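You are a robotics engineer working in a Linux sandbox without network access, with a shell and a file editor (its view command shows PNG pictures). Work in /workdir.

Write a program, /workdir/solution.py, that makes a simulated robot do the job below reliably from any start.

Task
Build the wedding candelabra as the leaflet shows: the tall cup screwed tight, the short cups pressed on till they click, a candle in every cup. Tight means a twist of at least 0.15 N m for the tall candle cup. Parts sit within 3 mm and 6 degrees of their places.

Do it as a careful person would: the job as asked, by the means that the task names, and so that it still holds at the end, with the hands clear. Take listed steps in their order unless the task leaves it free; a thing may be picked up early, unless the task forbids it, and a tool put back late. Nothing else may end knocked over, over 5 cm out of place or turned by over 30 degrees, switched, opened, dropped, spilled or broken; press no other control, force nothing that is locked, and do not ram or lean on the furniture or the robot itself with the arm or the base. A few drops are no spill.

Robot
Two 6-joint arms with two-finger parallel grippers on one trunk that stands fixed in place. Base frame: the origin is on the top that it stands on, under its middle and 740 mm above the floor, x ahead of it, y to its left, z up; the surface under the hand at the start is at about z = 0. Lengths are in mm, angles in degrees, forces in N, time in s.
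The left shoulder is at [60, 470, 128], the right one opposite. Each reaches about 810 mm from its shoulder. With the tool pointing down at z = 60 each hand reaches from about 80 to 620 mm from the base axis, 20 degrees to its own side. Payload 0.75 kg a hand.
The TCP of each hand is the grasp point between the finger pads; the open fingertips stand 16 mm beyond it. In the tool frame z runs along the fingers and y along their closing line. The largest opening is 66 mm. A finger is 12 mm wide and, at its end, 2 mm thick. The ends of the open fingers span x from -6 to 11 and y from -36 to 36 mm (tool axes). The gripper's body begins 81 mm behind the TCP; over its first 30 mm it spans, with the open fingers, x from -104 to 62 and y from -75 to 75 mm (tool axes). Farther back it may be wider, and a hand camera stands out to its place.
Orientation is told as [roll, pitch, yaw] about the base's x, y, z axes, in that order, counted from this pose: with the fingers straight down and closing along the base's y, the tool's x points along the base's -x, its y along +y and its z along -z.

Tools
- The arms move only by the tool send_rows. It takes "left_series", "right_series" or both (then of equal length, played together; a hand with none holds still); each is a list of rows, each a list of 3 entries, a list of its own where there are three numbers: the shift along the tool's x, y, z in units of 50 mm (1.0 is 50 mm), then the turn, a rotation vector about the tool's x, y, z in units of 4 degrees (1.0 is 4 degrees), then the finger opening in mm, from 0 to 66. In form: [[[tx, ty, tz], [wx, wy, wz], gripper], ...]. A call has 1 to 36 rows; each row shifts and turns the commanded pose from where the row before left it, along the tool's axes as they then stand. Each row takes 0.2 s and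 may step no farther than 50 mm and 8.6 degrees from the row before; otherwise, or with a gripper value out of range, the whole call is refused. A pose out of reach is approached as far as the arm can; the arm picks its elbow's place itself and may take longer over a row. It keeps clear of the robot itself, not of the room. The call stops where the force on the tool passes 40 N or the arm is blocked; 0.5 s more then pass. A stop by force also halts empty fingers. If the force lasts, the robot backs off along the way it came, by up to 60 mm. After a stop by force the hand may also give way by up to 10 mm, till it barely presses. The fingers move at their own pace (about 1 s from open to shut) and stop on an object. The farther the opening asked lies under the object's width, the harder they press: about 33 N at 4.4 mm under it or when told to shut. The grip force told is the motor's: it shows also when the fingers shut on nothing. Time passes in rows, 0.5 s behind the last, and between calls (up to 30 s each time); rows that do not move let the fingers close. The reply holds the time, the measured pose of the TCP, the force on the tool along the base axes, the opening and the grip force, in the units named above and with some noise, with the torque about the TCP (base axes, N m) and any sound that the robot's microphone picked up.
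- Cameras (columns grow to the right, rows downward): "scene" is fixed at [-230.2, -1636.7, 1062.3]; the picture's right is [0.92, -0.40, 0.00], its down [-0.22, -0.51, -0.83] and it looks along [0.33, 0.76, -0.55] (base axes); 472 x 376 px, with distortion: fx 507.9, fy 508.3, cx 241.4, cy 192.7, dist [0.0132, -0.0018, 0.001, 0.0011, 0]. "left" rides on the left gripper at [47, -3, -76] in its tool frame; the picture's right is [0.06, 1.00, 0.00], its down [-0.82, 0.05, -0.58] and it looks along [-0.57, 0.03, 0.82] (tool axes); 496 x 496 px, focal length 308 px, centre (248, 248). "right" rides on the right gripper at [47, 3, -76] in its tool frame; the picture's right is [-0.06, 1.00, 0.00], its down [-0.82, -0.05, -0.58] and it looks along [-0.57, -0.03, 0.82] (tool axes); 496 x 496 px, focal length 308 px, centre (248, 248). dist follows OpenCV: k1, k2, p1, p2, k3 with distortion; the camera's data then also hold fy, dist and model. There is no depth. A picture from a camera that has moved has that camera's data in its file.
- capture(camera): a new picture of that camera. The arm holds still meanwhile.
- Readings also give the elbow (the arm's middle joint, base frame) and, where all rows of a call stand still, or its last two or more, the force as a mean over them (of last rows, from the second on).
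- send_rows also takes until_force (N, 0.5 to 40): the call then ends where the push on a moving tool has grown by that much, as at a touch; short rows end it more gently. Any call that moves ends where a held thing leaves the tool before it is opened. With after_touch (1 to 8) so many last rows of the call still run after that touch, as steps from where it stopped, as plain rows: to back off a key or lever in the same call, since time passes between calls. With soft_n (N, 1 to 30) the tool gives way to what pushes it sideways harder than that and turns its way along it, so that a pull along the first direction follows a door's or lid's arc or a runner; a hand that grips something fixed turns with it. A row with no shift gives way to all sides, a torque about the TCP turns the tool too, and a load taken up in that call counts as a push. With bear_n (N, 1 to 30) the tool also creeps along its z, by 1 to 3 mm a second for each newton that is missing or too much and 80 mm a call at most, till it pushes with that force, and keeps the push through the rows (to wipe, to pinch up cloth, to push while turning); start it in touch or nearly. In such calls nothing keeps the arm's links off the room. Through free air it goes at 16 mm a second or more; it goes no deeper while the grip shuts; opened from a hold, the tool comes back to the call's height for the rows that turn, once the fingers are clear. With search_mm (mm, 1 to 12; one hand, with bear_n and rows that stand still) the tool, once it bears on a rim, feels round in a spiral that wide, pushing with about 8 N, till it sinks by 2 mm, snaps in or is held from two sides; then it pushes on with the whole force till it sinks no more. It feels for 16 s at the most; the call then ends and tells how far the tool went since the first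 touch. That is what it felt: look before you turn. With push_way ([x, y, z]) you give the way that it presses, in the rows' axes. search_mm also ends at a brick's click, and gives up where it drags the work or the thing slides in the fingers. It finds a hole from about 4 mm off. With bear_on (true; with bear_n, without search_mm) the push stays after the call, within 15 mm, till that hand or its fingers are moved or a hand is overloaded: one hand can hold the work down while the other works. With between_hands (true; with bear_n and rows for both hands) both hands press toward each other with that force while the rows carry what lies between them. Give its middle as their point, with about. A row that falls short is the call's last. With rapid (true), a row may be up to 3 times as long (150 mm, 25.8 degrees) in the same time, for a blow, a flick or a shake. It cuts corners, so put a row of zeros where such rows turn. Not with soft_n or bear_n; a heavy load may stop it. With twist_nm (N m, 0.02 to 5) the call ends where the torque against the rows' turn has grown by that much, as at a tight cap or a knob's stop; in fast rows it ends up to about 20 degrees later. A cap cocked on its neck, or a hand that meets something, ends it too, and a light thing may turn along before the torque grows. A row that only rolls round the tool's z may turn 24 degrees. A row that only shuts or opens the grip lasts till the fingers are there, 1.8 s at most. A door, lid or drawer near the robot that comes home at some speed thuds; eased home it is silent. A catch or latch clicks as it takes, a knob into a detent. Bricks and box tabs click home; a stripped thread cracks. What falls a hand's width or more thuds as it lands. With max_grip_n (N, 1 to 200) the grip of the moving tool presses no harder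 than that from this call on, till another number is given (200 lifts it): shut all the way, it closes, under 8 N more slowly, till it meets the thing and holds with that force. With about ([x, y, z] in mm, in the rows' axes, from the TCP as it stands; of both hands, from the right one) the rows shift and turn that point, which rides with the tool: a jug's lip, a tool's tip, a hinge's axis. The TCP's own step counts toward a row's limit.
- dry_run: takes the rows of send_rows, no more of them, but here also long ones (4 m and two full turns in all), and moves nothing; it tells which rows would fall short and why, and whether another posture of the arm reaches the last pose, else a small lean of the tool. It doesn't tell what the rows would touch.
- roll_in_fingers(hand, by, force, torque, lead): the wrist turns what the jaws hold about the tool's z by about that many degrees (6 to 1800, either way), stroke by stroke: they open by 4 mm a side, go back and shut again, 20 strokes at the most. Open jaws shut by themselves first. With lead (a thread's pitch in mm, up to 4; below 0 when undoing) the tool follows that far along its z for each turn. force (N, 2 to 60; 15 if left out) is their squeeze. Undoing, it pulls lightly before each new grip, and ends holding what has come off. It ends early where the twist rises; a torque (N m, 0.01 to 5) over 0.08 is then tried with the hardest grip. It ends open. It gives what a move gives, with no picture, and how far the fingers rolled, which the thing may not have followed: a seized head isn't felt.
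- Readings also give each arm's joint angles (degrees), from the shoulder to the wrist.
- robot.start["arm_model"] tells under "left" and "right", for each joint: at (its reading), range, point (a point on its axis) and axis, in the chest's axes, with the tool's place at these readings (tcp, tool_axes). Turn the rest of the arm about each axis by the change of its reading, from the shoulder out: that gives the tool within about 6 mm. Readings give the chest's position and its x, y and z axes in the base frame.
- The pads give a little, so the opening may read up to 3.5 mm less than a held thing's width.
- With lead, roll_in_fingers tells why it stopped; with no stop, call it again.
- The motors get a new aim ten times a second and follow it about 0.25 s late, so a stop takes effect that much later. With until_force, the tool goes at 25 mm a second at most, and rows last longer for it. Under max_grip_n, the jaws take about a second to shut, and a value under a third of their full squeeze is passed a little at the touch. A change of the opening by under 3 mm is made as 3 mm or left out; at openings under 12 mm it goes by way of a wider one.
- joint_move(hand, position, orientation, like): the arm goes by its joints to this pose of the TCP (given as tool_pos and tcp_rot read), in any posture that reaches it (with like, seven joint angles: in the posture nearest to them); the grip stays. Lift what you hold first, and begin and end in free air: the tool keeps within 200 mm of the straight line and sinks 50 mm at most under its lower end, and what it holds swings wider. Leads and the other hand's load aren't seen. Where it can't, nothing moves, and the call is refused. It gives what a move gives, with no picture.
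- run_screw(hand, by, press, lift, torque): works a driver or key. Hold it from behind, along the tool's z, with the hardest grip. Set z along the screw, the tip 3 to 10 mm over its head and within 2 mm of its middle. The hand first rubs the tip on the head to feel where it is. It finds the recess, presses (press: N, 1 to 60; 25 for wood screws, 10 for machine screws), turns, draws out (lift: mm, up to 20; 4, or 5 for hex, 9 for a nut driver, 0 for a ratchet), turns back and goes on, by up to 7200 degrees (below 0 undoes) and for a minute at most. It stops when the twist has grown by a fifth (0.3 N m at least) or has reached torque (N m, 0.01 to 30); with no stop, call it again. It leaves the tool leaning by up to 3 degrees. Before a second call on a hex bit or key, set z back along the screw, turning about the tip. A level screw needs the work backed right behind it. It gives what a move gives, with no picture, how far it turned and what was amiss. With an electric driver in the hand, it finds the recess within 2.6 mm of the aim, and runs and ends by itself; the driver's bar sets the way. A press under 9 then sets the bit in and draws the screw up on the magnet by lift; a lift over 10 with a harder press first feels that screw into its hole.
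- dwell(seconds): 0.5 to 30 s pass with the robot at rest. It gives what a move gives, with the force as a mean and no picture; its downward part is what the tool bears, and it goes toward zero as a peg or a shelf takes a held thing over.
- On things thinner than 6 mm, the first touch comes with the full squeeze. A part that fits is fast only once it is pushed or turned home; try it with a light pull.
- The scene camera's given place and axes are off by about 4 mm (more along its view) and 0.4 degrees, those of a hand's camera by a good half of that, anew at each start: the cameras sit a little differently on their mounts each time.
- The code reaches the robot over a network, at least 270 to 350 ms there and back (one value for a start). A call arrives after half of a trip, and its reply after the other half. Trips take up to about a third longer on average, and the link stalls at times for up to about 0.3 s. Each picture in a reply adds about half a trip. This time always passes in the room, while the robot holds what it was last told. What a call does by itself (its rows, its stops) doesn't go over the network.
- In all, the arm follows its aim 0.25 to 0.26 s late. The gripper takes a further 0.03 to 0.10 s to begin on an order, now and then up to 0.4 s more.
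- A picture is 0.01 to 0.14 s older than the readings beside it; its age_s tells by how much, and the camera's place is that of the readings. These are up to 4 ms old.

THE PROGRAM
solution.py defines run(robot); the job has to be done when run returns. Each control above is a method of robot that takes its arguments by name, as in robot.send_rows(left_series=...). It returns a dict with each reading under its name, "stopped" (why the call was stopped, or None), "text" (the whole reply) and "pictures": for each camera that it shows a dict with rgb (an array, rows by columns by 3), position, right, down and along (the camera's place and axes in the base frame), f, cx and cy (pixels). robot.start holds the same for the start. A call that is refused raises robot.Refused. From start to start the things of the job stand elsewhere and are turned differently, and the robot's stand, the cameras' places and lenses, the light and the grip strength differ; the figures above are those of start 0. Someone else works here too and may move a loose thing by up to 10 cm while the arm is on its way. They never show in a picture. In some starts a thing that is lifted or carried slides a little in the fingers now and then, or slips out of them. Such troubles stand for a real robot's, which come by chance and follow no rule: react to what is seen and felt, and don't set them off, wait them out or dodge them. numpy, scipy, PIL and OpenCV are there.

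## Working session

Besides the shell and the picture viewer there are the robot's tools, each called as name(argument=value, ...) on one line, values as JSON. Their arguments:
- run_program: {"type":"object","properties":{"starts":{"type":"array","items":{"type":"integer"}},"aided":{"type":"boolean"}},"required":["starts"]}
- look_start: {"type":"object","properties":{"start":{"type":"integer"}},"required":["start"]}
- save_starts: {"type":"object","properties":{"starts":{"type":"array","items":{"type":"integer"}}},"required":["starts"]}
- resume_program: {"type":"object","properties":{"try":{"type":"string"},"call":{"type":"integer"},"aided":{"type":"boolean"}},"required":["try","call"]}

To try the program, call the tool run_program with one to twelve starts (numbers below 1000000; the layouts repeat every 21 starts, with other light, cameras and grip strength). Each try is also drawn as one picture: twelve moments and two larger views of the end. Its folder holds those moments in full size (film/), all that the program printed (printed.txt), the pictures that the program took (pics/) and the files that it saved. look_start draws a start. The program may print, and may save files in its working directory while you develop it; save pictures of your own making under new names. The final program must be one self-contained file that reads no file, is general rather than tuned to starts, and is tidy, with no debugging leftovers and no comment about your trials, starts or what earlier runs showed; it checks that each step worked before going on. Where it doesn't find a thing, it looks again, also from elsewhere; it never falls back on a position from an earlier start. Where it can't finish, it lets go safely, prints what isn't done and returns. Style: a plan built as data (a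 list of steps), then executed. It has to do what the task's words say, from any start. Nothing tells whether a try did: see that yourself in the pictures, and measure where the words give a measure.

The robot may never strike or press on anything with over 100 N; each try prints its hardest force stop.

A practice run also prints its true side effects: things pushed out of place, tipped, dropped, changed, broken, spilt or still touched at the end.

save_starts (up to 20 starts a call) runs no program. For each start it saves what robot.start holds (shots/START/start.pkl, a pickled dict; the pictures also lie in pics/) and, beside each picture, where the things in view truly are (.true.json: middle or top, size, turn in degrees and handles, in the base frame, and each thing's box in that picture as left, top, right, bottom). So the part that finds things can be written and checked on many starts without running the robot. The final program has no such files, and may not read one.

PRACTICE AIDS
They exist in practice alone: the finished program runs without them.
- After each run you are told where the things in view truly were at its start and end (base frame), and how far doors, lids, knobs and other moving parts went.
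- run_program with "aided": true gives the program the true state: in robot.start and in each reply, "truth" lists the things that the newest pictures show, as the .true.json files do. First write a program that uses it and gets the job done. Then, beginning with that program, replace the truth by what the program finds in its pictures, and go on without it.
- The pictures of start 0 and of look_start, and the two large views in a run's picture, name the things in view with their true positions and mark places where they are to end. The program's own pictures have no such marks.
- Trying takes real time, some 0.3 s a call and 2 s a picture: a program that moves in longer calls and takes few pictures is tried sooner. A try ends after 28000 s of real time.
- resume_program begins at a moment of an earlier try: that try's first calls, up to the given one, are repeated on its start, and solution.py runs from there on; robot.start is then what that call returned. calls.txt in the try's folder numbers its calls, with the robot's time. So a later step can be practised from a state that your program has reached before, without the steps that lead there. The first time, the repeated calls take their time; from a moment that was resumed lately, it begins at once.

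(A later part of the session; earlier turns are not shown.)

```bash
cd /workdir && cat src/60_bench.py src/70_grips.py
```

```text
# ---------------------------------------------------------------- what stands on the table

PARTS = {RING: 1, CROSSPIECE: 1, COLUMN: 1, TALL_CUP: 1, SHORT_CUP: 4, DISH: 4, CANDLE: 5}
BRASS = (SHORT_CUP, TALL_CUP, COLUMN)
ROBOT_BULK = [(*at[:2], radius, top) for at in SHOULDER.values() for radius, top in ((105, 22), (62, 160))]
ROBOT_BULK += [(0, 0, 52, 62), (0, 0, 38, 105), (0, 0, 32, 600)]
# azimuth and radius about the shoulder, and tilt: from there the cameras see the whole work place
STATIONS = {"right": [(-75, 250, -20), (-25, 250, -20), (25, 250, -20), (70, 250, -20), (75, 400, -5), (50, 420, -5),
                      (25, 420, -5), (0, 400, -5), (-30, 400, -5)],
            "left": [(-30, 300, -10), (-55, 300, -15), (-78, 300, -10), (-75, 440, -5), (-55, 440, -5), (-35, 440, -5)]}
PARKED = {"right": (-20, 300, 280, 0, 0, 0), "left": (10, 300, 280, 0, 0, 0)}
# yaw, tilt, distance and roll of views round a point
NEAR_ORBIT = [(0, 0, 290, 0), (45, 0, 300, 0), (80, 10, 290, 0), (40, 30, 350, 0), (0, 35, 390, 0), (-40, 30, 350, 0),
              (-80, 10, 290, 0), (-45, -10, 290, 0), (0, -20, 280, 0), (0, 5, 320, 20), (0, 5, 320, -20)]
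OVERVIEW = [(20, 20, 300, 0), (-20, 20, 300, 0), (0, 35, 320, 0)]
FAR_ORBIT = [(0, 35, 430, 0), (20, 40, 470, 0), (-20, 40, 470, 0), (0, 48, 580, 0), (15, 45, 560, 0), (-15, 45, 560, 0)]


def hand_balls(gap):
    """Balls (x, y, z, radius) in the tool frame that together fill the hand; the fingers' ends come first."""
    balls = []
    for z in (15, 8, 0, -10, -20, -32, -45, -58):
        radius = min(1 + (16 - z) / 4, 11)
        for x in np.linspace(-2 - 0.37 * (16 - z) + radius, 9 + 0.18 * (16 - z) - radius, 3):
            balls += [(x, sign * (gap / 2 + radius), z, radius) for sign in (-1, 1)]
    balls += [(x, y, -96, 15) for x in (-22, 0, 22) for y in range(-60, 61, 20)]
    balls += [(x, y, -96, 15) for x in (-45, -67, -89) for y in (-20, 0, 20)]
    balls += [(52, y, -84, 22) for y in (-10, 10)]
    return np.array(balls + [(0, 0, z, 42) for z in (-130, -165, -200)])


def looking_at(side, point, yaw, tilt, distance, roll):
    azimuth = polar(side, shift(*point))[0]
    return (shift(*point) @ tool_axes(azimuth + yaw, tilt) @ turn("x", roll)
            @ shift(0.23 * distance - 47, 0, 76 - 0.973 * distance))


class Clutter:
    """Whatever else stands about, as the distance to it from any point."""
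    CELL, LOW, SIZE = 5.0, np.array([-250.0, -900.0, 0.0]), (210, 320, 80)

    def __init__(self, points, things):
        for x, y, radius, top in np.vstack([thing.bulk for thing in things] + [ROBOT_BULK]):
            points = points[(norm(points[:, :2] - (x, y)) > radius + 14) | (points[:, 2] > top + 30)]
        cells = np.int32((points - self.LOW) / self.CELL)
        cells = cells[((cells >= (0, 0, 4)) & (cells < self.SIZE)).all(1)]
        filled = np.zeros(self.SIZE, bool)
        filled[tuple(cells.T)] = True
        labels, _ = ndimage.label(ndimage.binary_dilation(filled), np.ones((3, 3, 3)))
        filled &= (np.bincount(labels[filled], minlength=1) >= 35)[labels]
        self.points = self.LOW + (np.argwhere(filled) + 0.5) * self.CELL
        levels = np.arange(self.SIZE[2])
        filled = levels < ndimage.grey_closing((filled * (levels + 1)).max(2), 7)[..., None]
        filled[0, 0, 0] = True
        self.distances = np.float32(ndimage.distance_transform_edt(~filled) - 0.5) * self.CELL

    def distance(self, points):
        cells = np.int32((points - self.LOW) / self.CELL).clip(0, np.array(self.SIZE) - 1)
        return self.distances[tuple(np.moveaxis(cells, -1, 0))]


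class Bench:
    """The arms, the things that they know of, and the ways between them."""

    def __init__(self, robot):
        self.arms = {side: Arm(robot, side) for side in SHOULDER}
        self.things, self.lost, self.mounted = [], [], {}
        self.plinth = self.clutter = self.spots = None

    @property
    def holder(self):
        return next((arm for arm in self.arms.values() if arm.held), None)

    def built(self, shape):
        return next((thing for thing in self.things if thing.placed and thing.shape is shape), None)

    def missing(self, shape):
        return PARTS[shape] - sum(thing.shape is shape for thing in self.things)

    def seat(self, step):
        """Where a step's part belongs; once the crosspiece is on, that is reckoned from it."""
        cross = self.built(CROSSPIECE)
        return (squared(cross.pose, self.plinth.pose) if cross else self.plinth.pose) @ step.seat

    def lose(self, thing):
        self.things.remove(thing)
        self.lost.append(thing)
        self.mounted = {step: other for step, other in self.mounted.items() if other is not thing}

    def loose(self, shape):
        return [thing for thing in self.things if thing.shape is shape and not thing.placed]

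    def standing(self, *left_out):
        held = [arm.held for arm in self.arms.values()]
        return [thing for thing in self.things if thing not in held and thing not in left_out]

    def beside(self, place, *left_out):
        """The standing things, except the round ones stacked right under a place."""
        return [thing for thing in self.standing(*left_out)
                if thing.shape.period or not thing.placed or norm(thing.xy - place[:2, 3]) > 12]

    # ---- room

    def room(self, arm, poses, gap, things, carried=None, bulk=()):
        """For each tool pose, how far the hand, the forearm and what is carried stay from everything."""
        balls = hand_balls(gap)
        if carried:
            points = apply(carried.pose, carried.shape.underside)
            balls = np.vstack([balls, np.c_[points, np.zeros(len(points))]])
        centres = np.einsum("nij,mj->nmi", poses[:, :3, :3], balls[:, :3]) + poses[:, None, :3, 3]
        waist, shoulder = np.degrees(inverse(arm.side, poses).T[:2])
        elbow = (turn("z", waist) @ turn("y", shoulder))[:, :3, :3] @ (ELBOW_OFFSET, 0, UPPER_ARM) + SHOULDER[arm.side]
        wrist = poses[:, :3, 3] - HAND * poses[:, :3, 2]
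        forearm = wrist[:, None] + (elbow - wrist)[:, None] * np.array([0.15, 0.3, 0.45, 0.6])[:, None]
        centres, radii = np.hstack([centres, forearm]), np.r_[balls[:, 3], [32] * 4]
        x, y, z = np.moveaxis(centres, -1, 0)
        room = z + 16 * (np.arange(len(radii)) < 24)
        if self.clutter:
            room = np.minimum(room, self.clutter.distance(centres))
        for u, v, radius, top in np.vstack([thing.bulk for thing in things] + [ROBOT_BULK] + list(bulk)):
            room = np.minimum(room, np.hypot(np.maximum(np.hypot(x - u, y - v) - radius, 0), np.maximum(z - top, 0)))
        return (room - radii).min(1)

    def free_spots(self, shape, wanted, bulk=(), most=10):
        """Bare places on the table for a part, the roomiest ones near the wanted point first."""
        taken = np.vstack([thing.bulk for thing in self.standing()] + [ROBOT_BULK] + list(bulk))
        room = np.minimum((norm(self.spots[:, None] - taken[:, :2]) - taken[:, 2]).min(1),
                          self.clutter.distance(np.c_[self.spots, np.full(len(self.spots), 10.0)]))
        room -= max(np.hypot(x, y) + radius for x, y, radius, _ in shape.bulk)
        merit = np.where(room > 5, np.minimum(room, 60) - 0.15 * norm(self.spots - wanted), -np.inf)
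        for _ in range(most):
            if merit.max() > -np.inf:
                spot = self.spots[merit.argmax()]
                merit[norm(self.spots - spot) < 30] = -np.inf
                yield shift(*spot)

    def route(self, arm, start, goal, gap, things, carried, least):
        """Corners (polar values) of a way with room to spare: up, in, round the shoulder, out and down."""
        def way_up(values, height, radius):
            """Straight up as far as the arm reaches, along the edge of its reach to the height, in to the radius."""
            upward = np.linspace(values, np.r_[values[:2], max(values[2], height), values[3:]], 40)
            inward = np.linspace(upward[-1], np.r_[values[0], 300, upward[-1, 2:]], 40)
            up = upward[max(np.argmin(np.r_[arm.reaches(from_polar(arm.side, upward)), False]) - 1, 0)]
            top = inward[arm.reaches(from_polar(arm.side, inward)).argmax()]
            return [up, top, np.r_[top[0], np.clip(top[1], 170, radius), top[2:]]]

        start, end = polar(arm.side, start), polar(arm.side, goal)
        best_room, best = least, None
        ways = sorted(product([0] + list(range(100, 401, 40)), (900, 480, 400, 320)),
                      key=lambda way: max(way[0], start[2], end[2]) + max(max(start[1], end[1]) - way[1], 0))
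        for way in ways:
            corners = way_up(start, *way) + way_up(end, *way)[::-1]
            poses = np.vstack([sweep(arm.side, a, b, 14) for a, b in zip(corners, corners[1:])])
            if (arm.reaches(poses) | (norm(poses[:, :3, 3] - goal[:3, 3]) < 1)).all():
                room = self.room(arm, poses, gap, things, carried).min()
                if room > best_room:
                    best_room, best = room, [start] + corners + [end]
                if room > 22:
                    break
        return best

    def travel(self, arm, goal):
        for other in self.arms.values():
            if other is not arm:
                self.park(other)
        self.go(arm, goal)

    def park(self, arm):
        parked = from_polar(arm.side, PARKED[arm.side])
        if norm(arm.goal[:3, 3] - parked[:3, 3]) > 150:
            self.go(arm, parked)

    def go(self, arm, goal):
        corners = self.route(arm, arm.goal, goal, max(arm.gap, arm.opening), self.standing(), arm.held, least=1)
        if corners is None:
            raise Trouble(f"the {arm.side} arm finds no clear way")
        legs = [sweep(arm.side, a, b, 26 if arm.held else 33, eased=True) for a, b in zip(corners, corners[1:])
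                if norm(b - a) > 0.01]
        arm.lag = arm.lag / 2
        arm.follow(np.vstack(legs + [goal[None]]))

    def views_from(self, arm, poses):
        views = []
        for pose in poses:
            if arm.reaches(pose) and self.room(arm, pose[None], OPEN, self.standing())[0] > 30:
                self.travel(arm, pose)
                views.append(arm.look())
        return views

    # ---- finding things

    def pairs(self, arm, turned):
        """Two views side by side from each of the arm's stations."""
        stations = [from_polar(arm.side, (azimuth + turned, radius, 265, 0, tilt, 0))
                    for azimuth, radius, tilt in STATIONS[arm.side]]
        pairs = [self.views_from(arm, [station @ shift(y=-20), station @ shift(y=20)]) for station in stations]
        return [pair for pair in pairs if len(pair) == 2]

    def orbit(self, arm, point, views, lowest=200):
        poses = [looking_at(arm.side, point, *view) for view in views]
        return self.views_from(arm, [pose for pose in poses if pose[2, 3] > lowest])

    def survey(self, turned):
        """Calibrates the arms, and finds the plinth, the parts and what else is in the way."""
        right, left = self.arms["right"], self.arms["left"]
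        for arm in (right, left):
            arm.errors = np.zeros_like(arm.errors)
            arm.anchor()
        pairs = self.pairs(right, turned)
        found = [spot for view, _ in pairs for spot in Mosaic([view], TABLE_LOW, TABLE_HIGH).spot(SLAB, 1, least=0.45)]
        if not found:
            raise Trouble("the plinth is not to be seen")
        plinth = Thing(SLAB, squared(best_of(found)[0], np.eye(4)), placed=True)
        views = self.orbit(right, np.r_[plinth.xy, PLINTH_TOP], NEAR_ORBIT)
        left_pairs = self.pairs(left, turned)
        views += self.orbit(left, np.r_[plinth.xy, PLINTH_TOP], FAR_ORBIT)
        dishes = Mosaic([view for view, _ in left_pairs], (60, -100), (400, 260)).spot(DISH, 3, least=0.6)
        for pose, _ in sorted(dishes, key=lambda spot: norm(spot[0][:2, 3] - (200, 200)))[:1]:
            views += self.orbit(left, pose[:3, 3] + (0, 0, 35), NEAR_ORBIT, lowest=225)
        pairs += left_pairs
        views += [view for pair in pairs for view in pair]
        calibrate(views, plinth)
        for arm in self.arms.values():
            arm.goal = arm.true_pose(arm.aim)
        self.plinth, self.things = plinth, [plinth]
        mosaic = Mosaic(views, TABLE_LOW, TABLE_HIGH)
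        self.add_parts(mosaic)
        candles = np.array([candle.xy for candle in self.loose(CANDLE)])
        if len(candles) > 1:
            x, y = np.linalg.svd(candles - candles.mean(0))[2][0]
            self.things.append(Thing(RACK, shift(*candles.mean(0)) @ turn("z", np.degrees(np.arctan2(y, x)))))
        self.clutter = Clutter(np.vstack([stereo_points(*pair) for pair in pairs]), self.things)
        wood = ndimage.uniform_filter(mosaic.layer("wood", 0.0), 25)
        spots = mosaic.grid[::8, ::8][wood[::8, ::8] > 0.6]
        self.spots = spots[(abs(spots - (300, plinth.xy[1] / 2 - 100)) < (190, 330)).all(1)]
        self.search()

    def resight_stand(self):
        """Measures anew how the plinth stands, with all that is on it."""
        def move_to(pose):
            motion = pose @ inv(self.plinth.pose)
            for thing in self.things:
                if thing.placed:
                    thing.pose = motion @ thing.pose

        def refit(thing):
            return fit(thing.shape, thing.pose, views, (3, 3, 0, 0, 0, 3), self.standing(thing))

        known, marker = self.plinth.pose, self.built(RING) or self.plinth
        views = self.orbit(self.arms["right"], np.r_[self.plinth.xy, 80], OVERVIEW)
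        found = [refit(self.plinth)]
        for pose, _ in Mosaic(views, marker.xy - 220, marker.xy + 220).spot(marker.shape, 1, marker.pose[2, 3]):
            move_to(squared(pose, known))
            found.append(refit(self.plinth))
        pose, quality = best_of(found)
        move_to(pose if quality > 0.35 else known)
        cross = self.built(CROSSPIECE)
        if cross:
            pose, quality = refit(cross)
            cross.pose = pose if quality > 0.45 else cross.pose

    def search(self):
        """Looks for missing parts: round the places where they were last seen, then all over the table."""
        known = list(self.things)
        while self.lost:
            last = self.lost.pop().xy
            views = self.orbit(self.arms["left" if last[1] > 60 else "right"], np.r_[last, 10], NEAR_ORBIT[:9:2])
            self.add_parts(Mosaic(views, last - 170, last + 170))
        if any(map(self.missing, PARTS)):
            pairs = [pair for arm in self.arms.values() for pair in self.pairs(arm, turned=-10)]
            self.add_parts(Mosaic([view for pair in pairs for view in pair], TABLE_LOW, TABLE_HIGH))
        self.clutter = Clutter(self.clutter.points, [thing for thing in self.things if thing not in known])

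    def add_parts(self, mosaic):
        """Adds the parts that the views show standing and that are not yet known."""
        def is_new(pose):
            return all(norm(pose[:2, 3] - thing.xy) > 15 for thing in self.standing())

        for shape in filter(self.missing, PARTS):
            found = []
            for base in (RACK_FLOOR, 0) if shape is CANDLE else (0,):
                for guess, _ in mosaic.spot(shape, 20, base, 0.15 if shape is CANDLE else 0.5):
                    if is_new(guess):
                        views = nearest_views(mosaic.views, shape, guess)
                        fits = {kind: fit(kind, guess, views, (4, 4, 0, 0, 0, 3 * bool(shape.period)))
                                for kind in (BRASS if shape in BRASS else [shape])}
                        if max(fits, key=lambda kind: fits[kind][1]) is shape and fits[shape][1] > 0.5:
                            found.append(fits[shape])
            for pose, _ in sorted(found, key=lambda result: -result[1]):
                if self.missing(shape) and is_new(pose):
                    self.things.append(Thing(shape, pose))
# ---------------------------------------------------------------- choosing grips

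PAD = 3.5       # the middle of the finger pads lies this far along the tool's x
SQUEEZE = {RING: 25, COLUMN: 40, CROSSPIECE: 40, TALL_CUP: 40, DISH: 20, SHORT_CUP: 40, CANDLE: 20}
# the tilts at which a part can be held, the best one first
TILTS = {RING: (15, 0, 30), COLUMN: (15, 0, 30, 45), CROSSPIECE: (10, 0, 20), TALL_CUP: (0, 15, 30, 45),
         DISH: (15, 0, 30, 42), SHORT_CUP: (10, 0, 20, 30, 45), CANDLE: (30, 15, 22, 38, 45)}
BACKWARD = (-15, -25)       # further tilts, to fetch a part from beside an arm's foot


@dataclass
class Move:
    """How one arm takes a thing and sets it down."""
    thing: Thing
    arm: Arm
    grip: np.ndarray        # the tool's pose in the thing's frame
    spin: np.ndarray        # the turn about its own axis after which the grip applies to it as it lies
    place: np.ndarray
    cost: float


def opening_for(shape):
    return shape.width + 12


def release_for(shape):
    return shape.width + (5 if shape is RING else 9)


def grips_on(shape, tilts):
    """Tool poses in the part's frame, each with a cost."""
    if shape is RING:
        holds = [turn("z", rose) @ shift(ROSES[0, 0]) @ turn("z", yaw) for rose in (0, 45) for yaw in (90, 270)]
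    else:
        holds = [turn("z", 45 * (shape is CROSSPIECE))]
    pad = 0 if shape is TALL_CUP else PAD
    return [(hold @ shift(z=shape.grip_height) @ tool_axes(0, tilt) @ shift(-pad), ((tilt - tilts[0]) / 22) ** 2)
            for hold in holds for tilt in tilts]


def spins_of(shape):
    return turn("z", np.arange(0, 360, shape.period or 10.0))


def hardship(bench, arm, poses, lift, gap, things, bulk=()):
    """What it costs to work in each of these tool poses and to rise from it; endless where that can't be done."""
    costs = np.full(len(poses), np.inf)
    possible = arm.reaches(poses) & arm.reaches(shift(z=lift) @ poses) & arm.clears_foot(poses)
    if possible.any():
        poses = poses[possible]
        room = bench.room(arm, poses, gap, things, bulk=bulk)
        _, _, elbow, roll, wrist, spin = np.degrees(arm.joints_for(shift(z=lift) @ poses)).T
        strain = ((roll / 50) ** 2 + (spin / 70) ** 2 + (np.maximum(52 - elbow, 0) / 10) ** 2
                  + (np.maximum(28 - wrist, 0) / 10) ** 2)
        for failed in arm.failed:
            strain += 6 * (norm((poses - failed)[:, :3] @ (50, 50, 50, 1)) < 25)
        costs[possible] = np.where((room > 1.5) & (abs(spin) < 115), strain + (np.maximum(15 - room, 0) / 5) ** 2, np.inf)
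    return costs


def lift_for(shape):
    return 50 if shape is CANDLE else 40


def plan_move(bench, thing, place, entry, sides, tilts=None, bulk=()):
    """The best way for one arm to bring the thing to a place, into which it sinks by entry; None if there is none.

    The thing must also be free to be taken from among the further bulk given.
    """
    shape, others, spins, moves = thing.shape, bench.standing(thing), spins_of(thing.shape), []
    for side, (grip, cost) in product(sides, grips_on(shape, tilts or TILTS[shape])):
        arm = bench.arms[side]
        taking = hardship(bench, arm, thing.pose @ spins @ grip, lift_for(shape), opening_for(shape), others, bulk)
        if taking.min() < np.inf:
            setting = hardship(bench, arm, place @ spins @ grip, entry + 25, release_for(shape),
                               bench.beside(place, thing), bulk)
            moves += [Move(thing, arm, grip, spins[i], place @ spins[j], cost + taking[i] + setting[j] + (side == "left"))
                      for i in np.argsort(taking)[:2] for j in np.argsort(setting)[:2]]
    for move in sorted(moves, key=lambda move: move.cost)[:8]:
        start = shift(z=lift_for(shape)) @ thing.pose @ move.spin @ move.grip
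        goal = shift(z=entry + 20) @ move.place @ move.grip
        carried = Thing(shape, inv(move.grip))
        if move.cost < np.inf and bench.route(move.arm, start, goal, shape.width, others, carried, least=4):
            return move
    return None


def plan_relay(bench, thing, place, entry, tilts=None, bulk=()):
    """The best way to bring the thing to a free spot, from which the right arm can take it on to its place."""
    far_left = thing.xy[1] > bench.plinth.xy[1] + 90
    source, best = thing.pose, None
    for spot in bench.free_spots(thing.shape, (210, -30) if far_left else (270, bench.plinth.xy[1] - 200), bulk):
        first = plan_move(bench, thing, spot, 0, SHOULDER, TILTS[thing.shape] + BACKWARD)
        if first:
            thing.pose = spot
            second = plan_move(bench, thing, place, entry, ["right"], tilts, bulk)
            thing.pose = source
            if second and (best is None or first.cost + second.cost < best.cost):
                best = first
                best.cost += second.cost
    return best


def easiest_turn(bench, arm, place, entry):
    """The place, turned about its axis to suit the way the arm holds the part; None if no turn will do."""
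    shape = arm.held.shape
    places = place @ spins_of(shape)
    costs = hardship(bench, arm, places @ inv(arm.held.pose), entry + 15, release_for(shape), bench.beside(place))
    return places[costs.argmin()] if costs.min() < np.inf else None
```

```bash
cd /workdir && cat src/80_skills.py src/90_plan.py
```

```text
# ---------------------------------------------------------------- handling

# how a part may shift and turn in the fingers, in the tool's axes: as it is gripped, and when it slides
GRIPPED, SLID = (1.5, 0.6, 1.5, 0.3, 0.6, 0.5), (2, 0.6, 2.5, 0.6, 3, 0.6)
SLIDES = list(product((0, 5, 10, 15), (-7, 0, 7)))      # how far it may have sunk and turned
# where a part that does not go in, or that sticks, is tried next; x points away from the shoulder
FEELS = np.vstack([MIDDLE, circle(0.9, 0, 5, 180), circle(1.8, 0, 8, 180)])
SHAKES = np.vstack([(-1.3, 0, 0), MIDDLE, circle(1.3, 0, 3, 120), circle(2.4, 0, 4, 180)])
TIGHT, STROKE = 0.22, 135


def lower(arm, goal, stride=6.0):
    """Brings the tool straight down through free air, in steps that correct its drift."""
    height, free = arm.goal[2, 3] - goal[2, 3], None
    for step, height in enumerate(np.linspace(height, 0, int(max(height, 0) / stride) + 2)[1:]):
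        if step:
            arm.learn()
        arm.follow([shift(z=height) @ goal])
        free = arm.support if free is None else min(free, arm.support) if step > 1 else arm.support
        if arm.support > free + 9:
            raise Trouble("the hand meets something on its way down")


def rise(arm, height, stride=5.0):
    poses = shift(z=np.linspace(0, height, int(height / stride) + 2)[1:]) @ arm.goal
    arm.follow([pose for pose in poses if arm.reaches(pose)] or [arm.goal])


def close_on(bench, arm, thing, grip):
    """Comes down over a part, looks at it once more and shuts the fingers on it; grip is in the part's frame."""
    shape = thing.shape
    above = shift(z=shape.height - shape.grip_height + 35)
    arm.failed.append(thing.pose @ grip)
    bench.travel(arm, above @ thing.pose @ grip)
    arm.set_fingers(opening_for(shape))
    pose, quality = fit(shape, thing.pose, [arm.look()], (4, 4, 0, 0, 0, 2 * bool(shape.period)), bench.standing(thing))
    if quality < 0.33:
        bench.lose(thing)
        raise Trouble(f"the {shape.name} is not where it was")
    thing.pose, grasp = pose, pose @ grip
    arm.follow([shift(z=-8) @ above @ grasp])
    arm.align(MIDDLE, grasp[:2, 3], 1.2)
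    lower(arm, grasp, stride=8)
    for _ in range(3):
        if arm.miss()[2] > 1.5:
            arm.learn(1.0)
            arm.follow([grasp])
    arm.align(MIDDLE, grasp[:2, 3], 0.9)
    arm.set_fingers(0, SQUEEZE[shape])
    if not arm.grips(shape):
        arm.set_fingers(opening_for(shape))
        bench.lose(thing)
        raise Trouble(f"the fingers do not shut on the {shape.name}")
    arm.failed.pop()


def take(bench, move):
    arm, thing = move.arm, move.thing
    close_on(bench, arm, thing, move.spin @ move.grip)
    pose = inv(arm.pose) @ thing.pose @ move.spin
    thing.pose = shift(y=-apply(pose, move.grip[:3, 3])[1]) @ pose
    arm.held = thing
    rise(arm, lift_for(thing.shape), stride=4)


def sight_held(arm):
    """Looks how the part lies in the fingers, in case it has slid; returns the view, without the part."""
    def refit(pose, spread):
        return fit(thing.shape, pose, [view], spread, pivot=inv(pose) @ view.tool)

    view, thing = arm.look(), arm.held
    pose, quality = refit(view.tool @ thing.pose, GRIPPED)
    slides = [refit(shift(z=-sunk) @ view.tool @ turn("y", turned) @ thing.pose, SLID) for sunk, turned in SLIDES]
    other, rival = refit(best_of(slides)[0], SLID)
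    if max(quality, rival) < 0.3 or not arm.grips(thing.shape):
        raise Trouble(f"the {thing.shape.name} is not seen in the fingers")
    pose = other if rival > quality + 0.08 else pose
    thing.pose = inv(view.tool) @ pose
    view.cover(thing.shape, pose)
    return view


def vantages(bench, arm, view, above, guide):
    """Two tool poses near the one above the seat, from which the camera sees the guide past the part in the hand."""
    ahead = turn("z", yaw_of(above) + 180)
    offsets = np.array(list(product((-90, -65, -40, -20, 0, 20, 40), (-100, -70, -45, -25, 0, 25, 45, 70, 100), (0, 25))), float)
    poses = shift(*apply(ahead, offsets).T) @ above
    points = apply(guide.pose, guide.shape.edges(apply(inv(guide.pose), (above @ arm.mount)[:3, 3]))[0])
    points = np.vstack([points + step for step in circle(5, 0, 4)])
    shown = np.array([view.shows(view.pixels(apply(inv(pose @ arm.mount), points))).mean() for pose in poses])
    free = arm.reaches(poses) & (bench.room(arm, poses, arm.gap, bench.standing(), arm.held) > 12)
    merit = np.where(free, shown - norm(offsets) / 250, -np.inf)
    first = merit.argmax()
    second = np.where(norm(offsets[:, :2] - offsets[first, :2]) > 40, merit, -np.inf).argmax()
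    return [poses[i] for i in (second, first) if free[i] and shown[i] > 0.3]


def sight_seat(bench, arm, step):
    """Brings the part over its place and measures that place, by the parts that guide it there."""
    def guide_at(shape, z):
        return Thing(shape, shift(*seat[:2, 3], z + seat[2, 3] - step.seat[2, 3]) @ turn("z", yaw_of(seat)))

    seat, views = bench.seat(step), []
    view = sight_held(arm)
    place = easiest_turn(bench, arm, seat, step.entry)
    if place is None:
        raise Trouble(f"the {step.shape.name} cannot be put in as it is held")
    above = shift(z=step.entry + 24) @ place @ inv(arm.held.pose)
    for pose in vantages(bench, arm, view, above, guide_at(*step.guides[0])) + [above]:
        bench.travel(arm, pose)
        views.append(sight_held(arm))
    spin, found = inv(seat) @ place, []
    for shape, z in step.guides:
        guide, spread = guide_at(shape, z), 1.0 if found else 3.5
        pose, quality = fit(shape, guide.pose, views, (spread, spread, 0.6, 0, 0, 0), found)
        if quality < 0.35:
            raise Trouble(f"the {shape.name} is not seen where the {step.shape.name} belongs")
        seat = pose @ inv(guide.pose) @ seat
        found.append(Thing(shape, pose))
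    return seat @ spin


def height_over(arm, place):
    return (arm.pose @ arm.held.pose)[2, 3] - place[2, 3]


def dip(arm, place, height, free, push):
    """Lowers the part by the shoulder alone, which keeps it from drifting; says whether it got down to the height."""
    step = -2.0 / arm.slope(LIFT, arm.held.pose[:3, 3])[2]
    arm.turn_only({LIFT: step})
    for _ in range(12):
        if height_over(arm, place) < height or arm.support > free + push:
            break
        arm.drive([arm.aim + step * np.eye(6)[LIFT]])
    return height_over(arm, place) < height


def sink(arm, place, free, push, floor=-7.0):
    """Lowers the part till it bears with the push, or to the floor; returns how far above its place it is then."""
    goal = place @ inv(arm.held.pose)
    aim = height_over(arm, place)
    while aim > floor - 12 and height_over(arm, place) > floor:
        aim -= 4.0 if aim > floor + 16 else 2.0
        arm.follow([shift(z=aim) @ goal])
        if arm.support > free + push:
            break
    return height_over(arm, place)


def insert(arm, place, gates, rest):
    """Threads the part over or into its counterpart, which narrows at each of the gates' heights.

    It is to come to rest no higher than given.
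    """
    name, bottom, goal = arm.held.shape.name, arm.held.pose[:3, 3], place @ inv(arm.held.pose)
    outward = turn("z", polar(arm.side, goal)[0])
    lower(arm, shift(z=gates[0] + 4) @ goal, stride=5)
    free = arm.support
    for gate, following in zip(gates, gates[1:] + (None,)):
        for offset in apply(outward, FEELS):
            arm.align(bottom, (place[:3, 3] + offset)[:2], 0.5)
            if dip(arm, place, max(gate - 3, rest), free, 5):
                break
            arm.follow([shift(z=gate + height) @ goal for height in (3, 6, 8)])
            arm.follow([shift(*offset) @ shift(z=gate + 3) @ goal])
        else:
            raise Trouble(f"the {name} does not go in")
        floor = following + 4 if following else -7
        height = sink(arm, place, free, 6, floor)
        for offset in apply(outward, SHAKES):
            if height < max(floor, rest):
                break
            arm.follow([shift(z=height + 6) @ goal])
            arm.align(bottom, (place[:3, 3] + offset)[:2], 0.6, tries=3)
            height = sink(arm, shift(*offset) @ place, free, 6, floor)
        if height > max(floor, rest):
            raise Trouble(f"the {name} sticks {height:.0f} mm above its place")
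    if height < floor:
        raise Trouble(f"the {name} meets nothing in its place")


def press_home(bench, cup):
    """Pushes the cup straight down with a fingertip on either side of its rim, harder and harder, till it clicks."""
    if any(arm.clicked for arm in bench.arms.values()):
        return
    arm, tips = bench.arms["right"], np.array([7.0, 0, 16])
    rim = shift(*apply(cup.pose, (0, 0, cup.shape.height)))
    goals = rim @ tool_axes(polar(arm.side, rim)[0], np.arange(6, 30, 2)) @ shift(*-tips)
    goal = goals[arm.reaches(shift(z=32) @ goals).argmax()]
    bench.travel(arm, shift(z=24) @ goal)
    arm.set_fingers(25.5)
    lower(arm, shift(z=6) @ goal)
    free = arm.support
    arm.align(tips, cup.xy, 0.6)
    for depth in range(-3, 18, 3):
        arm.follow([shift(z=-depth) @ goal])
        if arm.support > free + 5 or (depth > 0 and arm.miss()[2] > 5):
            break
    arm.aim, arm.heading = arm.joints, np.eye(6)[LIFT]
    for push in range(6, 60, 3):
        if arm.clicked or arm.support > free + 30:
            break
        arm.drive([arm.aim], push)
        arm.learn(0.6, (ELBOW, WRIST))
    arm.turn_only({})
    arm.goal = arm.pose
    rise(arm, 35)
    if not arm.clicked:
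        raise Trouble(f"the {cup.shape.name} does not click")


def screw_tight(bench, cup):
    """Turns the cup down its thread, stroke by stroke, till it bears the twist that counts as tight."""
    arm, frictions = bench.arms["right"], [0.06]
    cup.pose = shift(*cup.pose[:3, 3]) @ turn("z", polar(arm.side, cup.pose)[0])
    close_on(bench, arm, cup, shift(z=cup.shape.grip_height - 5) @ tool_axes(0))
    arm.turn_only({})
    for _ in range(14):
        arm.roll_to(STROKE, twist_nm=TIGHT)
        if np.degrees(arm.aim[ROLL]) > STROKE - 1:
            frictions.append(arm.twisting)
        elif bears_twist(arm, np.median(frictions) + TIGHT):
            cup.pose[2, 3] = POST_TOP
            return step_back(arm, cup.shape)
        arm.set_fingers(release_for(cup.shape))
        arm.roll_to(-STROKE)
        arm.set_fingers(0)
        if not arm.grips(cup.shape):
            break
    step_back(arm, cup.shape)
    raise Trouble(f"the {cup.shape.name} does not get tight")


def bears_twist(arm, torque):
    """Turns on in small steps; says whether the twist rises to the torque."""
    for _ in range(16):
        arm.roll_to(np.degrees(arm.aim[ROLL]) + 0.5)
        if arm.twisting > torque:
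            return True
    return False


def step_back(arm, shape):
    arm.turn_only({})
    arm.set_fingers(release_for(shape))
    arm.goal = arm.pose
    rise(arm, shape.height - shape.grip_height + 35)


def let_go(arm, pose):
    thing, arm.held = arm.held, None
    thing.pose = pose
    step_back(arm, thing.shape)


def set_down(bench, arm, place):
    shape = arm.held.shape
    bench.travel(arm, shift(z=35) @ place @ inv(arm.held.pose))
    with suppress(Trouble):
        sight_held(arm)
    lower(arm, shift(z=8) @ place @ inv(arm.held.pose))
    if sink(arm, place, arm.support, 3) > 3:
        raise Trouble(f"the {shape.name} does not come down on the table")
    let_go(arm, place)


def put_aside(bench, arm):
    """Sets what the arm holds down on a free spot nearby."""
    for spot in bench.free_spots(arm.held.shape, arm.pose[:2, 3], most=30):
        place = easiest_turn(bench, arm, spot, 25)
        if place is not None:
            return set_down(bench, arm, place)
    raise Trouble(f"there is no free spot for the {arm.held.shape.name}")
# ---------------------------------------------------------------- the steps

@dataclass(eq=False)
class Step:
    name: str
    shape: Shape
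    seat: np.ndarray            # where the part belongs, in the plinth's frame
    guides: list                # (shape, height) of what it is aimed at, the coarser one first
    gates: tuple                # the heights above its seat at which the way in narrows
    rest: float = 2.5           # how far above its seat it may come to rest, before it is fastened
    tilts: tuple = None         # the tilts at which it may be held, if not all will do
    prepare: Callable = None
    twirl: float = 0.0          # the turn it is given before it is let go, to start its thread
    fasten: Callable = None

    @property
    def entry(self):
        return self.gates[0]


def cheapest(moves):
    return min(filter(None, moves), key=lambda move: move.cost, default=None)


def first_step_with(shape):
    return next(step for step in PLAN if step.shape is shape)


def relay(bench, move):
    take(bench, move)
    set_down(bench, move.arm, move.place)


def make_room(bench):
    """Moves aside the parts that the hands could not take any more once the candelabra's arms are on."""
    for thing in [thing for thing in bench.things if thing.shape in (TALL_CUP, DISH, SHORT_CUP, CANDLE)]:
        shape, step = thing.shape, first_step_with(thing.shape)
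        last = max(i for i, other in enumerate(PLAN) if other.shape is (SHORT_CUP if shape is CANDLE else shape))
        bulk = [Thing(other.shape, bench.seat(other)).bulk for other in PLAN[:last + 1] if other not in bench.mounted]
        costs = [hardship(bench, arm, thing.pose @ spins_of(shape) @ grip, lift_for(shape), opening_for(shape),
                          bench.standing(thing), bulk).min() + cost
                 for arm in bench.arms.values() for grip, cost in grips_on(shape, step.tilts or TILTS[shape])]
        if min(costs) > (8 if shape is CANDLE else 4):
            move = plan_relay(bench, thing, bench.seat(step), step.entry, step.tilts, bulk[:1])
            if move:
                relay(bench, move)


def clear_round(bench, thing):
    """Moves away a close neighbour of a part that no hand can get at."""
    neighbours = [other for shape in PARTS for other in bench.loose(shape) if 0 < norm(other.xy - thing.xy) < 150]
    for other in sorted(neighbours, key=lambda other: norm(other.xy - thing.xy)):
        step = first_step_with(other.shape)
        move = plan_relay(bench, other, bench.seat(step), step.entry, step.tilts, [(*thing.xy, 110, 0)])
        if move:
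            return relay(bench, move)


def fetch(bench, step):
    """Takes up a part for the step; one that is badly placed for it is first brought to a better spot."""
    def direct(things):
        return cheapest(plan_move(bench, thing, bench.seat(step), step.entry, SHOULDER, step.tilts) for thing in things)

    things = bench.loose(step.shape)
    if not things:
        raise Trouble(f"no {step.shape.name} is to be seen")
    move = direct(things)
    if move is None or move.cost > 8:
        detour = cheapest(plan_relay(bench, thing, bench.seat(step), step.entry, step.tilts) for thing in things[:2])
        if detour and (move is None or detour.cost + 3 < move.cost):
            relay(bench, detour)
            move = direct([detour.thing])
    if move is None:
        clear_round(bench, things[0])
        raise Trouble(f"no hand can bring a {step.shape.name} to its place")
    take(bench, move)


def put_in(bench, arm, step):
    thing = arm.held
    place = sight_seat(bench, arm, step)
    for other in bench.arms.values():
        other.clicked = False
    insert(arm, place, step.gates, step.rest)
    pose = shift(z=max(height_over(arm, place) - 1, 0)) @ place
    if step.twirl:
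        arm.turn_only({})
        arm.roll_to(step.twirl)
    bench.mounted[step], thing.placed = thing, True
    let_go(arm, pose)


def confirm(bench, thing):
    """Looks whether a part stands in its place: from where the nearer hand is, and failing that from above."""
    arm = min(bench.arms.values(), key=lambda arm: norm(arm.pose[:2, 3] - thing.xy))
    for look in (lambda: [arm.look()], lambda: bench.orbit(bench.arms["right"], np.r_[thing.xy, 110], OVERVIEW)):
        spread = (1.2, 1.2, 1.2, 0, 0, 2 * bool(thing.shape.period))
        pose, quality = fit(thing.shape, thing.pose, look(), spread, bench.standing(thing))
        if quality > 0.4:
            thing.pose = pose
            return
    bench.lose(thing)
    raise Trouble(f"the {thing.shape.name} is not seen in its place")


def mount(bench, step):
    """Does what is left to do of a step."""
    if step not in bench.mounted:
        if not bench.holder:
            if step.prepare:
                step.prepare(bench)
            fetch(bench, step)
        put_in(bench, bench.holder, step)
    confirm(bench, bench.mounted[step])
    if step.fasten:
        step.fasten(bench, bench.mounted[step])
        confirm(bench, bench.mounted[step])


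def back_off(bench):
    """After trouble: notes whether a part has left the fingers, and lifts the hands."""
    for arm in bench.arms.values():
        if arm.held:
            arm.set_fingers(0)
            if arm.gap < 10:
                arm.held.pose = arm.pose
                bench.lose(arm.held)
                arm.held = None
        elif arm.opening < 10 < arm.gap:
            arm.set_fingers(arm.gap + 9)
        arm.goal = arm.pose
        rise(arm, max(230 - arm.goal[2, 3], 0))


def look_round(bench):
    """Surveys the work place; failing that, from other stations."""
    for turned in (0, -8, 8):
        try:
            return bench.survey(turned)
        except Trouble as trouble:
            print(f"looking round: {trouble}")
    raise Trouble("the work place cannot be made out")


def carry_out(bench, step):
    """Tries a step till it is done. A part that is still held gets one more try before all is looked at anew."""
    for attempt in range(7):
        try:
            if attempt:
                back_off(bench)
                if not (attempt % 2 and bench.holder and bench.holder.held.shape is step.shape):
                    if bench.holder:
                        put_aside(bench, bench.holder)
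                    bench.resight_stand()
                    bench.search()
            return mount(bench, step)
        except Trouble as trouble:
            print(f"{step.name}: {trouble}")
    raise Trouble(f"the {step.name} cannot be put in its place")


# ---------------------------------------------------------------- the plan

HUB = POST_TOP - 14
ARMS = {name: shift(*ARM_ENDS[i]) for name, i in (("far", 0), ("left", 1), ("right", 3), ("near", 2))}
CUPS = [(name, end, SHORT_CUP, HUB + STEP_TOP) for name, end in ARMS.items()]
CUPS.insert(2, ("middle", shift(), TALL_CUP, POST_TOP))
PLAN = [
    Step("rose ring", RING, shift(z=PLINTH_TOP), [(POST, 0)], (STUD_TOP - PLINTH_TOP, 8)),
    Step("column", COLUMN, shift(z=DOME_TOP), [(POST, 0)], (STUD_TOP - DOME_TOP, POST_TOP - DOME_TOP), rest=5),
    Step("crosspiece", CROSSPIECE, shift(z=HUB), [(COLUMN, DOME_TOP), (POST, 0)], (STUD_TOP - HUB, POST_TOP - HUB),
         prepare=make_room),
    Step("tall cup", TALL_CUP, shift(z=POST_TOP), [(CROSSPIECE, HUB)], (STUD_TOP - POST_TOP,), rest=10, tilts=(0,),
         prepare=Bench.resight_stand, twirl=STROKE, fasten=screw_tight),
    *[Step(f"{name} drip dish", DISH, end @ shift(z=HUB + PAN_TOP), [(ARM_END, HUB)],
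           (PIN_TOP - PAN_TOP, STEP_TOP - PAN_TOP), prepare=Bench.resight_stand if name == "far" else None)
      for name, end in ARMS.items()],
    *[Step(f"{name} short cup", SHORT_CUP, end @ shift(z=HUB + STEP_TOP), [(DISH, HUB + PAN_TOP), (ARM_END, HUB)],
           (PIN_TOP - STEP_TOP,), rest=7, tilts=(10, 0, 20), fasten=press_home) for name, end in ARMS.items()],
    *[Step(f"{name} candle", CANDLE, end @ shift(z=z + cup.height - 22), [(cup, z)], (22,), rest=6)
      for name, end, cup, z in CUPS],
]


def run(robot):
    bench, steps = Bench(robot), list(PLAN)
    try:
        look_round(bench)
        while steps:
            carry_out(bench, steps[0])
            steps.pop(0)
    except Trouble as trouble:
        print(f"Giving up: {trouble}. Not done: {', '.join(step.name for step in steps)}.")
        with suppress(Trouble):
            back_off(bench)
            if bench.holder:
                put_aside(bench, bench.holder)
    for arm in bench.arms.values():
        with suppress(Trouble):
            bench.park(arm)
```

```bash
cd /workdir && ls dev && cat build.py && cat dev/tail_dev.py && cat dev/tail_all.py dev/tail_pre.py && cat dev/load.py
```

```text
SS.pkl
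ana.py
base0.py
bench0.pkl
bench1.pkl
bench11.pkl
bench13.pkl
bench16.pkl
bench18.pkl
bench3.pkl
bias.py
bias2.py
body.py
cal.py
cal0.pkl
cal1.pkl
cal11.pkl
cal13.pkl
cal16.pkl
cal18.pkl
cal3.pkl
case.py
det0.py
det1.py
det2.py
dig.py
drift.py
drift2.py
exp1.py
exp2.py
fing.py
fitk.py
fric.py
gfit.py
ins.py
kin0.py
lag.py
lag2.py
lay.py
load.py
m1.py
obs.py
off.py
plan0.py
prof.py
prof2.py
raw.py
rect.py
show.py
slid.py
slid2.py
stiff.py
stiff2.py
sub.py
sv.py
tail_all.py
tail_dev.py
tail_drift.py
tail_dry.py
tail_dry2.py
tail_fric.py
tail_pre.py
tail_ring.py
tail_servo.py
tail_survey.py
tail_t1.py
tail_tw.py
truepose.py
trunk.py
v1.py
v2.py
import glob,sys,base64,zlib
s='\n\n'.join(open(f).read().rstrip()+'\n' for f in sorted(glob.glob('/workdir/src/*.py')))
for t in sys.argv[1:]:
    if t.endswith('.pkl'): s+='\nSTATE=%r\n'%base64.b64encode(zlib.compress(open(t,'rb').read())).decode()
    else: s+='\n\n'+open(f'/workdir/dev/{t}.py').read()
open('/workdir/solution.py','w').write(s);compile(s,'solution.py','exec');print(s.count('\n'),'lines')
# ---- development harness
import pickle,time,os,traceback,base64,zlib
np.set_printoptions(suppress=True,precision=1,linewidth=220,floatmode='fixed')
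class DEV: calls=0;raw=[];log=None;n=0;truth=None;quiet=True;views=[]
def say(*a):
    if DEV.log is None: DEV.log=open('log.txt','w')
    print(*a,file=DEV.log,flush=True)
class Spy:
    def __init__(s,robot): s._r=robot;s.start=robot.start;s.Refused=robot.Refused;DEV.truth=robot.start.get('truth')
    def __getattr__(s,name):
        def f(**k):
            r=getattr(s._r,name)(**k);DEV.calls+=1
            if r.get('truth'): DEV.truth=r['truth']
            return r
        return f
SKIP=('left_','right_','chest','clock','right joints allow','left joints allow');_call=Arm.call
def call(self,control,**k):
    t=_call(self,control,**k);r=self.reply;s=self.side
    DEV.raw.append((DEV.calls,s,control,self.command.copy(),self.goal.copy(),{a[len(s)+1:]:b for a,b in r.items() if a.startswith(s)},r['clock'],self.held and self.held.shape.name,self.heading.copy()))
    extra={a:b for a,b in k.items() if 'series' not in a and control!='joint_move'};n=len(k.get(s+'_series',[]))
    odd=control not in('send_rows','joint_move') or r['stopped'] or any(not l.startswith(SKIP) for l in t.split('\n') if l.strip()) and control=='send_rows' 
    if not DEV.quiet or odd:
        pt=self.held.pose[:3,3] if self.held else MIDDLE;az=turn('z',-np.degrees(self.joints[0]))
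        say(f'#{DEV.calls} {s[0]} n{n} at',apply(self.pose,pt),'miss',apply(az,self.miss(pt)),'F',apply(az,r[s+'_contact_force']),'S%.1f'%self.support,'gap',self.gap,('q6 %.1f cmd %.1f Mz %.2f'%(np.degrees(self.joints[5]),np.degrees(inverse(s,self.command)[5]),r[s+'_moment'][2]) if abs(r[s+'_moment'][2])>.2 or 'twist_nm' in k else ''),extra or '',('\n     '+' '.join(l for l in t.split('\n') if not l.startswith(SKIP))[:420]) if odd else '')
    return t
Arm.call=call
_fit=fit
def fit(shape,pose,views,spread,others=(),pivot=np.eye(4)):
    p,q=_fit(shape,pose,views,spread,others,pivot)
    if not DEV.quiet and views:
        DEV.n+=1;say(f'   fit{DEV.n} {shape.name} q{q:.2f} d',untwist(inv(pose@pivot)@p@pivot),'at',p[:3,3],f'lean {lean_of(p):.1f} yaw {yaw_of(p):.1f}')
        ims=[]
        for v in views[:3]:
            im=cv2.resize(v.image,None,fx=2,fy=2,interpolation=cv2.INTER_CUBIC)
            P,_=shape.edges(apply(inv(p),v.camera[:3,3]));u=v.project(apply(p,P))
            if not len(u): continue
            for (x,y),o in zip((u+.5)*2-.5,v.shows(u)):
                if 0<=x<990 and 0<=y<990: im[int(y+.5),int(x+.5)]=(0,255,255) if o else (255,0,0)
            u=u.clip(0,495);h=int(np.clip(np.ptp(u,axis=0).max()*.6+15,50,248));x,y=np.int32(np.clip((u.min(0)+u.max(0))/2,h,496-h))*2
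            ims.append(cv2.resize(im[y-2*h:y+2*h,x-2*h:x+2*h],(400,400),interpolation=cv2.INTER_AREA))
        if ims: cv2.imwrite(f'fit{DEV.n:03d}.jpg',np.hstack(ims)[...,::-1],[1,92])
        DEV.views.append((DEV.n,shape.name,pose,p,q,[(v.arm.side,v.joints,v.gap,getattr(v,'number',None)) for v in views],spread,pivot))
    return p,q
_look=Arm.look
def look(self):
    v=_look(self);v.number=DEV.calls
    if not DEV.quiet and DEV.truth:
        p=self.pose[:2,3];T=sorted(DEV.truth,key=lambda t:norm(np.array(t['centre'][:2])-p))[:3]
        say(f'#{DEV.calls} look',*[(t['name'][-10:],t['centre'],t['yaw'],t['tilt']) for t in T])
    return v
Arm.look=look
NAMES={s.name:s for s in(SLAB,RACK,*PARTS)}
def state_of(b,**more):
    return dict(calls=DEV.calls,arms={k:dict({n:getattr(a,n) for n in a.__dict__ if n not in('robot','reply','held','side')},held=a.held and b.things.index(a.held)) for k,a in b.arms.items()},
        things=[(t.shape.name,t.pose,t.placed) for t in b.things],P=np.float16(b.clutter.points),mounted={PLAN.index(s):b.things.index(t) for s,t in b.mounted.items()},spots=b.spots,**more)
def save(b,name,**more):
    pickle.dump(state_of(b,**more),open(f'state_{name}.pkl','wb'));say(f'== state {name} at call {DEV.calls}')
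def restore(robot,d):
    b=Bench.__new__(Bench);b.things=[Thing(NAMES[n],p,f) for n,p,f in d['things']];b.plinth=b.things[0];b.spots=d['spots'];b.arms={};b.lost=[]
    for k,v in d['arms'].items():
        a=b.arms[k]=Arm.__new__(Arm);a.clicked=False;a.failed=[];a.__dict__.update(v,robot=robot,side=k,reply=robot.start);a.held=v['held'] and b.things[v['held']]
    b.clutter=Clutter(np.float64(d['P']),[]);b.mounted={PLAN[i]:b.things[j] for i,j in d['mounted'].items()}
    DEV.calls=d['calls'];return b
def begin(robot):
    robot=Spy(robot)
    if 'STATE' in globals(): b=restore(robot,pickle.loads(zlib.decompress(base64.b64decode(STATE))))
    else:
        b=Bench(robot);t=time.process_time();look_round(b);say('survey',[sum(t.shape is s for t in b.things) for s in PARTS],'cpu %.0f'%(time.process_time()-t),'clock',b.arms['left'].reply['clock']);save(b,'survey')
    DEV.quiet=False;return b
def finish(): pickle.dump((DEV.raw,DEV.views),open('raw.pkl','wb'))
def wrap_fn(name,fmt):
    f=globals()[name]
    def g(*a,**k):
        say('>>',name,fmt(*a,**k) if fmt else '');return f(*a,**k)
    g.__name__=name;globals()[name]=g
wrap_fn('take',lambda b,m:f"{m.thing.shape.name} {m.arm.side} {m.thing.pose[:3,3]} {polar(m.arm.side,m.thing.pose@m.spin@m.grip)} -> {polar(m.arm.side,m.place@m.grip)} cost {m.cost:.1f}")
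wrap_fn('insert',lambda a,p,g,r:f"{a.held.shape.name} {p[:3,3]} held {untwist(a.held.pose@tool_axes(0))}")
wrap_fn('let_go',lambda a,p:f"{a.held.shape.name} at {p[:3,3]} off {(a.pose@a.held.pose)[:3,3]-p[:3,3]}")
for n in('set_down','back_off','press_home','sight_seat','screw_tight','confirm','put_aside'): wrap_fn(n,None)
for s in PLAN:
    if s.fasten: s.fasten=globals()[s.fasten.__name__]
_print=print
def print(*a,**k):
    if 'file' not in k: say('!!',*a)
    _print(*a,**k)
_carry,_run,_survey=carry_out,run,Bench.survey
def carry_out(b,step):
    i=PLAN.index(step)
    if step in b.mounted or i>=LAST: return
    say('STEP',i,step.name,'clock',max(a.reply['clock'] for a in b.arms.values()));_carry(b,step);save(b,str(i))
def run(robot):
    global Bench
    try:
        b=begin(robot);b.survey=lambda t:None;keep=Bench;Bench=lambda r:b
        _run(robot)
    except Exception as e: say(traceback.format_exc());_print('EXC',repr(e))
    finish()
LAST=99
def carry_out(b,step):
    i=PLAN.index(step)
    if i<9: return
    if i>11: raise RuntimeError('stop')
    try: mount(b,step)
    except Trouble as t: print(t);raise RuntimeError('stop')
import sys,pickle,glob,numpy as np
src='\n\n'.join(open(f).read() for f in sorted(glob.glob('/workdir/src/*.py')))+open('/workdir/dev/tail_dev.py').read()
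exec(compile(src,'sol','exec'),globals())
say=lambda *a:None
class R: start={}
def load(run,name):
    return restore(R,pickle.load(open(f'/workdir/runs/{run}/state_{name}.pkl','rb')))
def why(b,thing,tilts=None,sides=('right',)):
    sh=thing.shape
    for side in sides:
      a=b.arms[side]
      for (g,c) in grips_on(sh,tilts or TILTS[sh]):
        P=thing.pose@spins_of(sh)@g;ok=a.reaches(P)&a.reaches(shift(z=lift_for(sh))@P);f=a.clears_foot(P)
        rm=b.room(a,P,opening_for(sh),b.standing(thing));cl=b.clutter;b.clutter=None;r2=b.room(a,P,opening_for(sh),b.standing(thing));b.clutter=cl
        sp=np.degrees(a.joints_for(P)[:,5])
        _print(side,'tilt %.0f'%polar(side,P[0])[4],' '.join('%.0f:%s%.0f/%.0f'%(sp[i],'' if f[i] else 'F',rm[i],r2[i]) for i in np.argsort(sp) if ok[i] and abs(sp[i])<115))
def plot(b,name):
    H=(b.clutter.distances<0).sum(2)*5;im=cv2.applyColorMap(np.uint8(np.clip(H,0,255)),cv2.COLORMAP_JET);im[H==0]=40
    im=cv2.resize(im,None,fx=4,fy=4,interpolation=cv2.INTER_NEAREST);px=lambda x,y:(int((y+900)*.8),int((x+250)*.8))
    for s in b.spots: cv2.circle(im,px(*s),1,(0,160,0),-1)
    for t in b.things:
        for x,y,r,h in t.bulk: cv2.circle(im,px(x,y),int(r*.8),(255,255,255),1)
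    for x,y,r,h in ROBOT_BULK: cv2.circle(im,px(x,y),int(r*.8),(0,0,255),1)
    cv2.imwrite(name,im[140:,60:1080][::-1,::-1])
import json
from PIL import Image
def view_of(b,path,gap=66):
    p=json.load(open(path[:-4]+'.json'));p['rgb']=np.array(Image.open(path).convert('RGB'));side='left' if 'left' in path else 'right';a=b.arms[side]
    p=dict(p,position=p.get('position',p.get('pos')));a.reply={side+'_finger_gap':gap};return View(a,p)
def pic_of(run,n):
    C=[int(l.split()[0]) for l in open(f'/workdir/runs/{run}/calls.txt') if 'capture' in l]
    P=sorted((f for f in glob.glob(f'/workdir/runs/{run}/pics/*.png') if '/000_' not in f),key=lambda f:int(f.split('/')[-1].split('_')[0]))
    return P[C.index(n)]
```

```bash
cd /workdir && ls runs/029_start21 | head -30; grep -n -v "fit " runs/029_start21/log.txt | sed -n '/STEP tall cup/,$p' | cut -c1-230 | head -70
```

```text
calls.txt
film
film.png
fit001.jpg
fit002.jpg
fit003.jpg
fit004.jpg
fit005.jpg
fit006.jpg
fit007.jpg
fit008.jpg
fit009.jpg
fit010.jpg
fit011.jpg
fit012.jpg
fit013.jpg
fit014.jpg
fit015.jpg
fit016.jpg
fit017.jpg
fit018.jpg
fit019.jpg
fit020.jpg
fit021.jpg
fit022.jpg
fit023.jpg
fit024.jpg
fit025.jpg
fit026.jpg
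fit027.jpg
```

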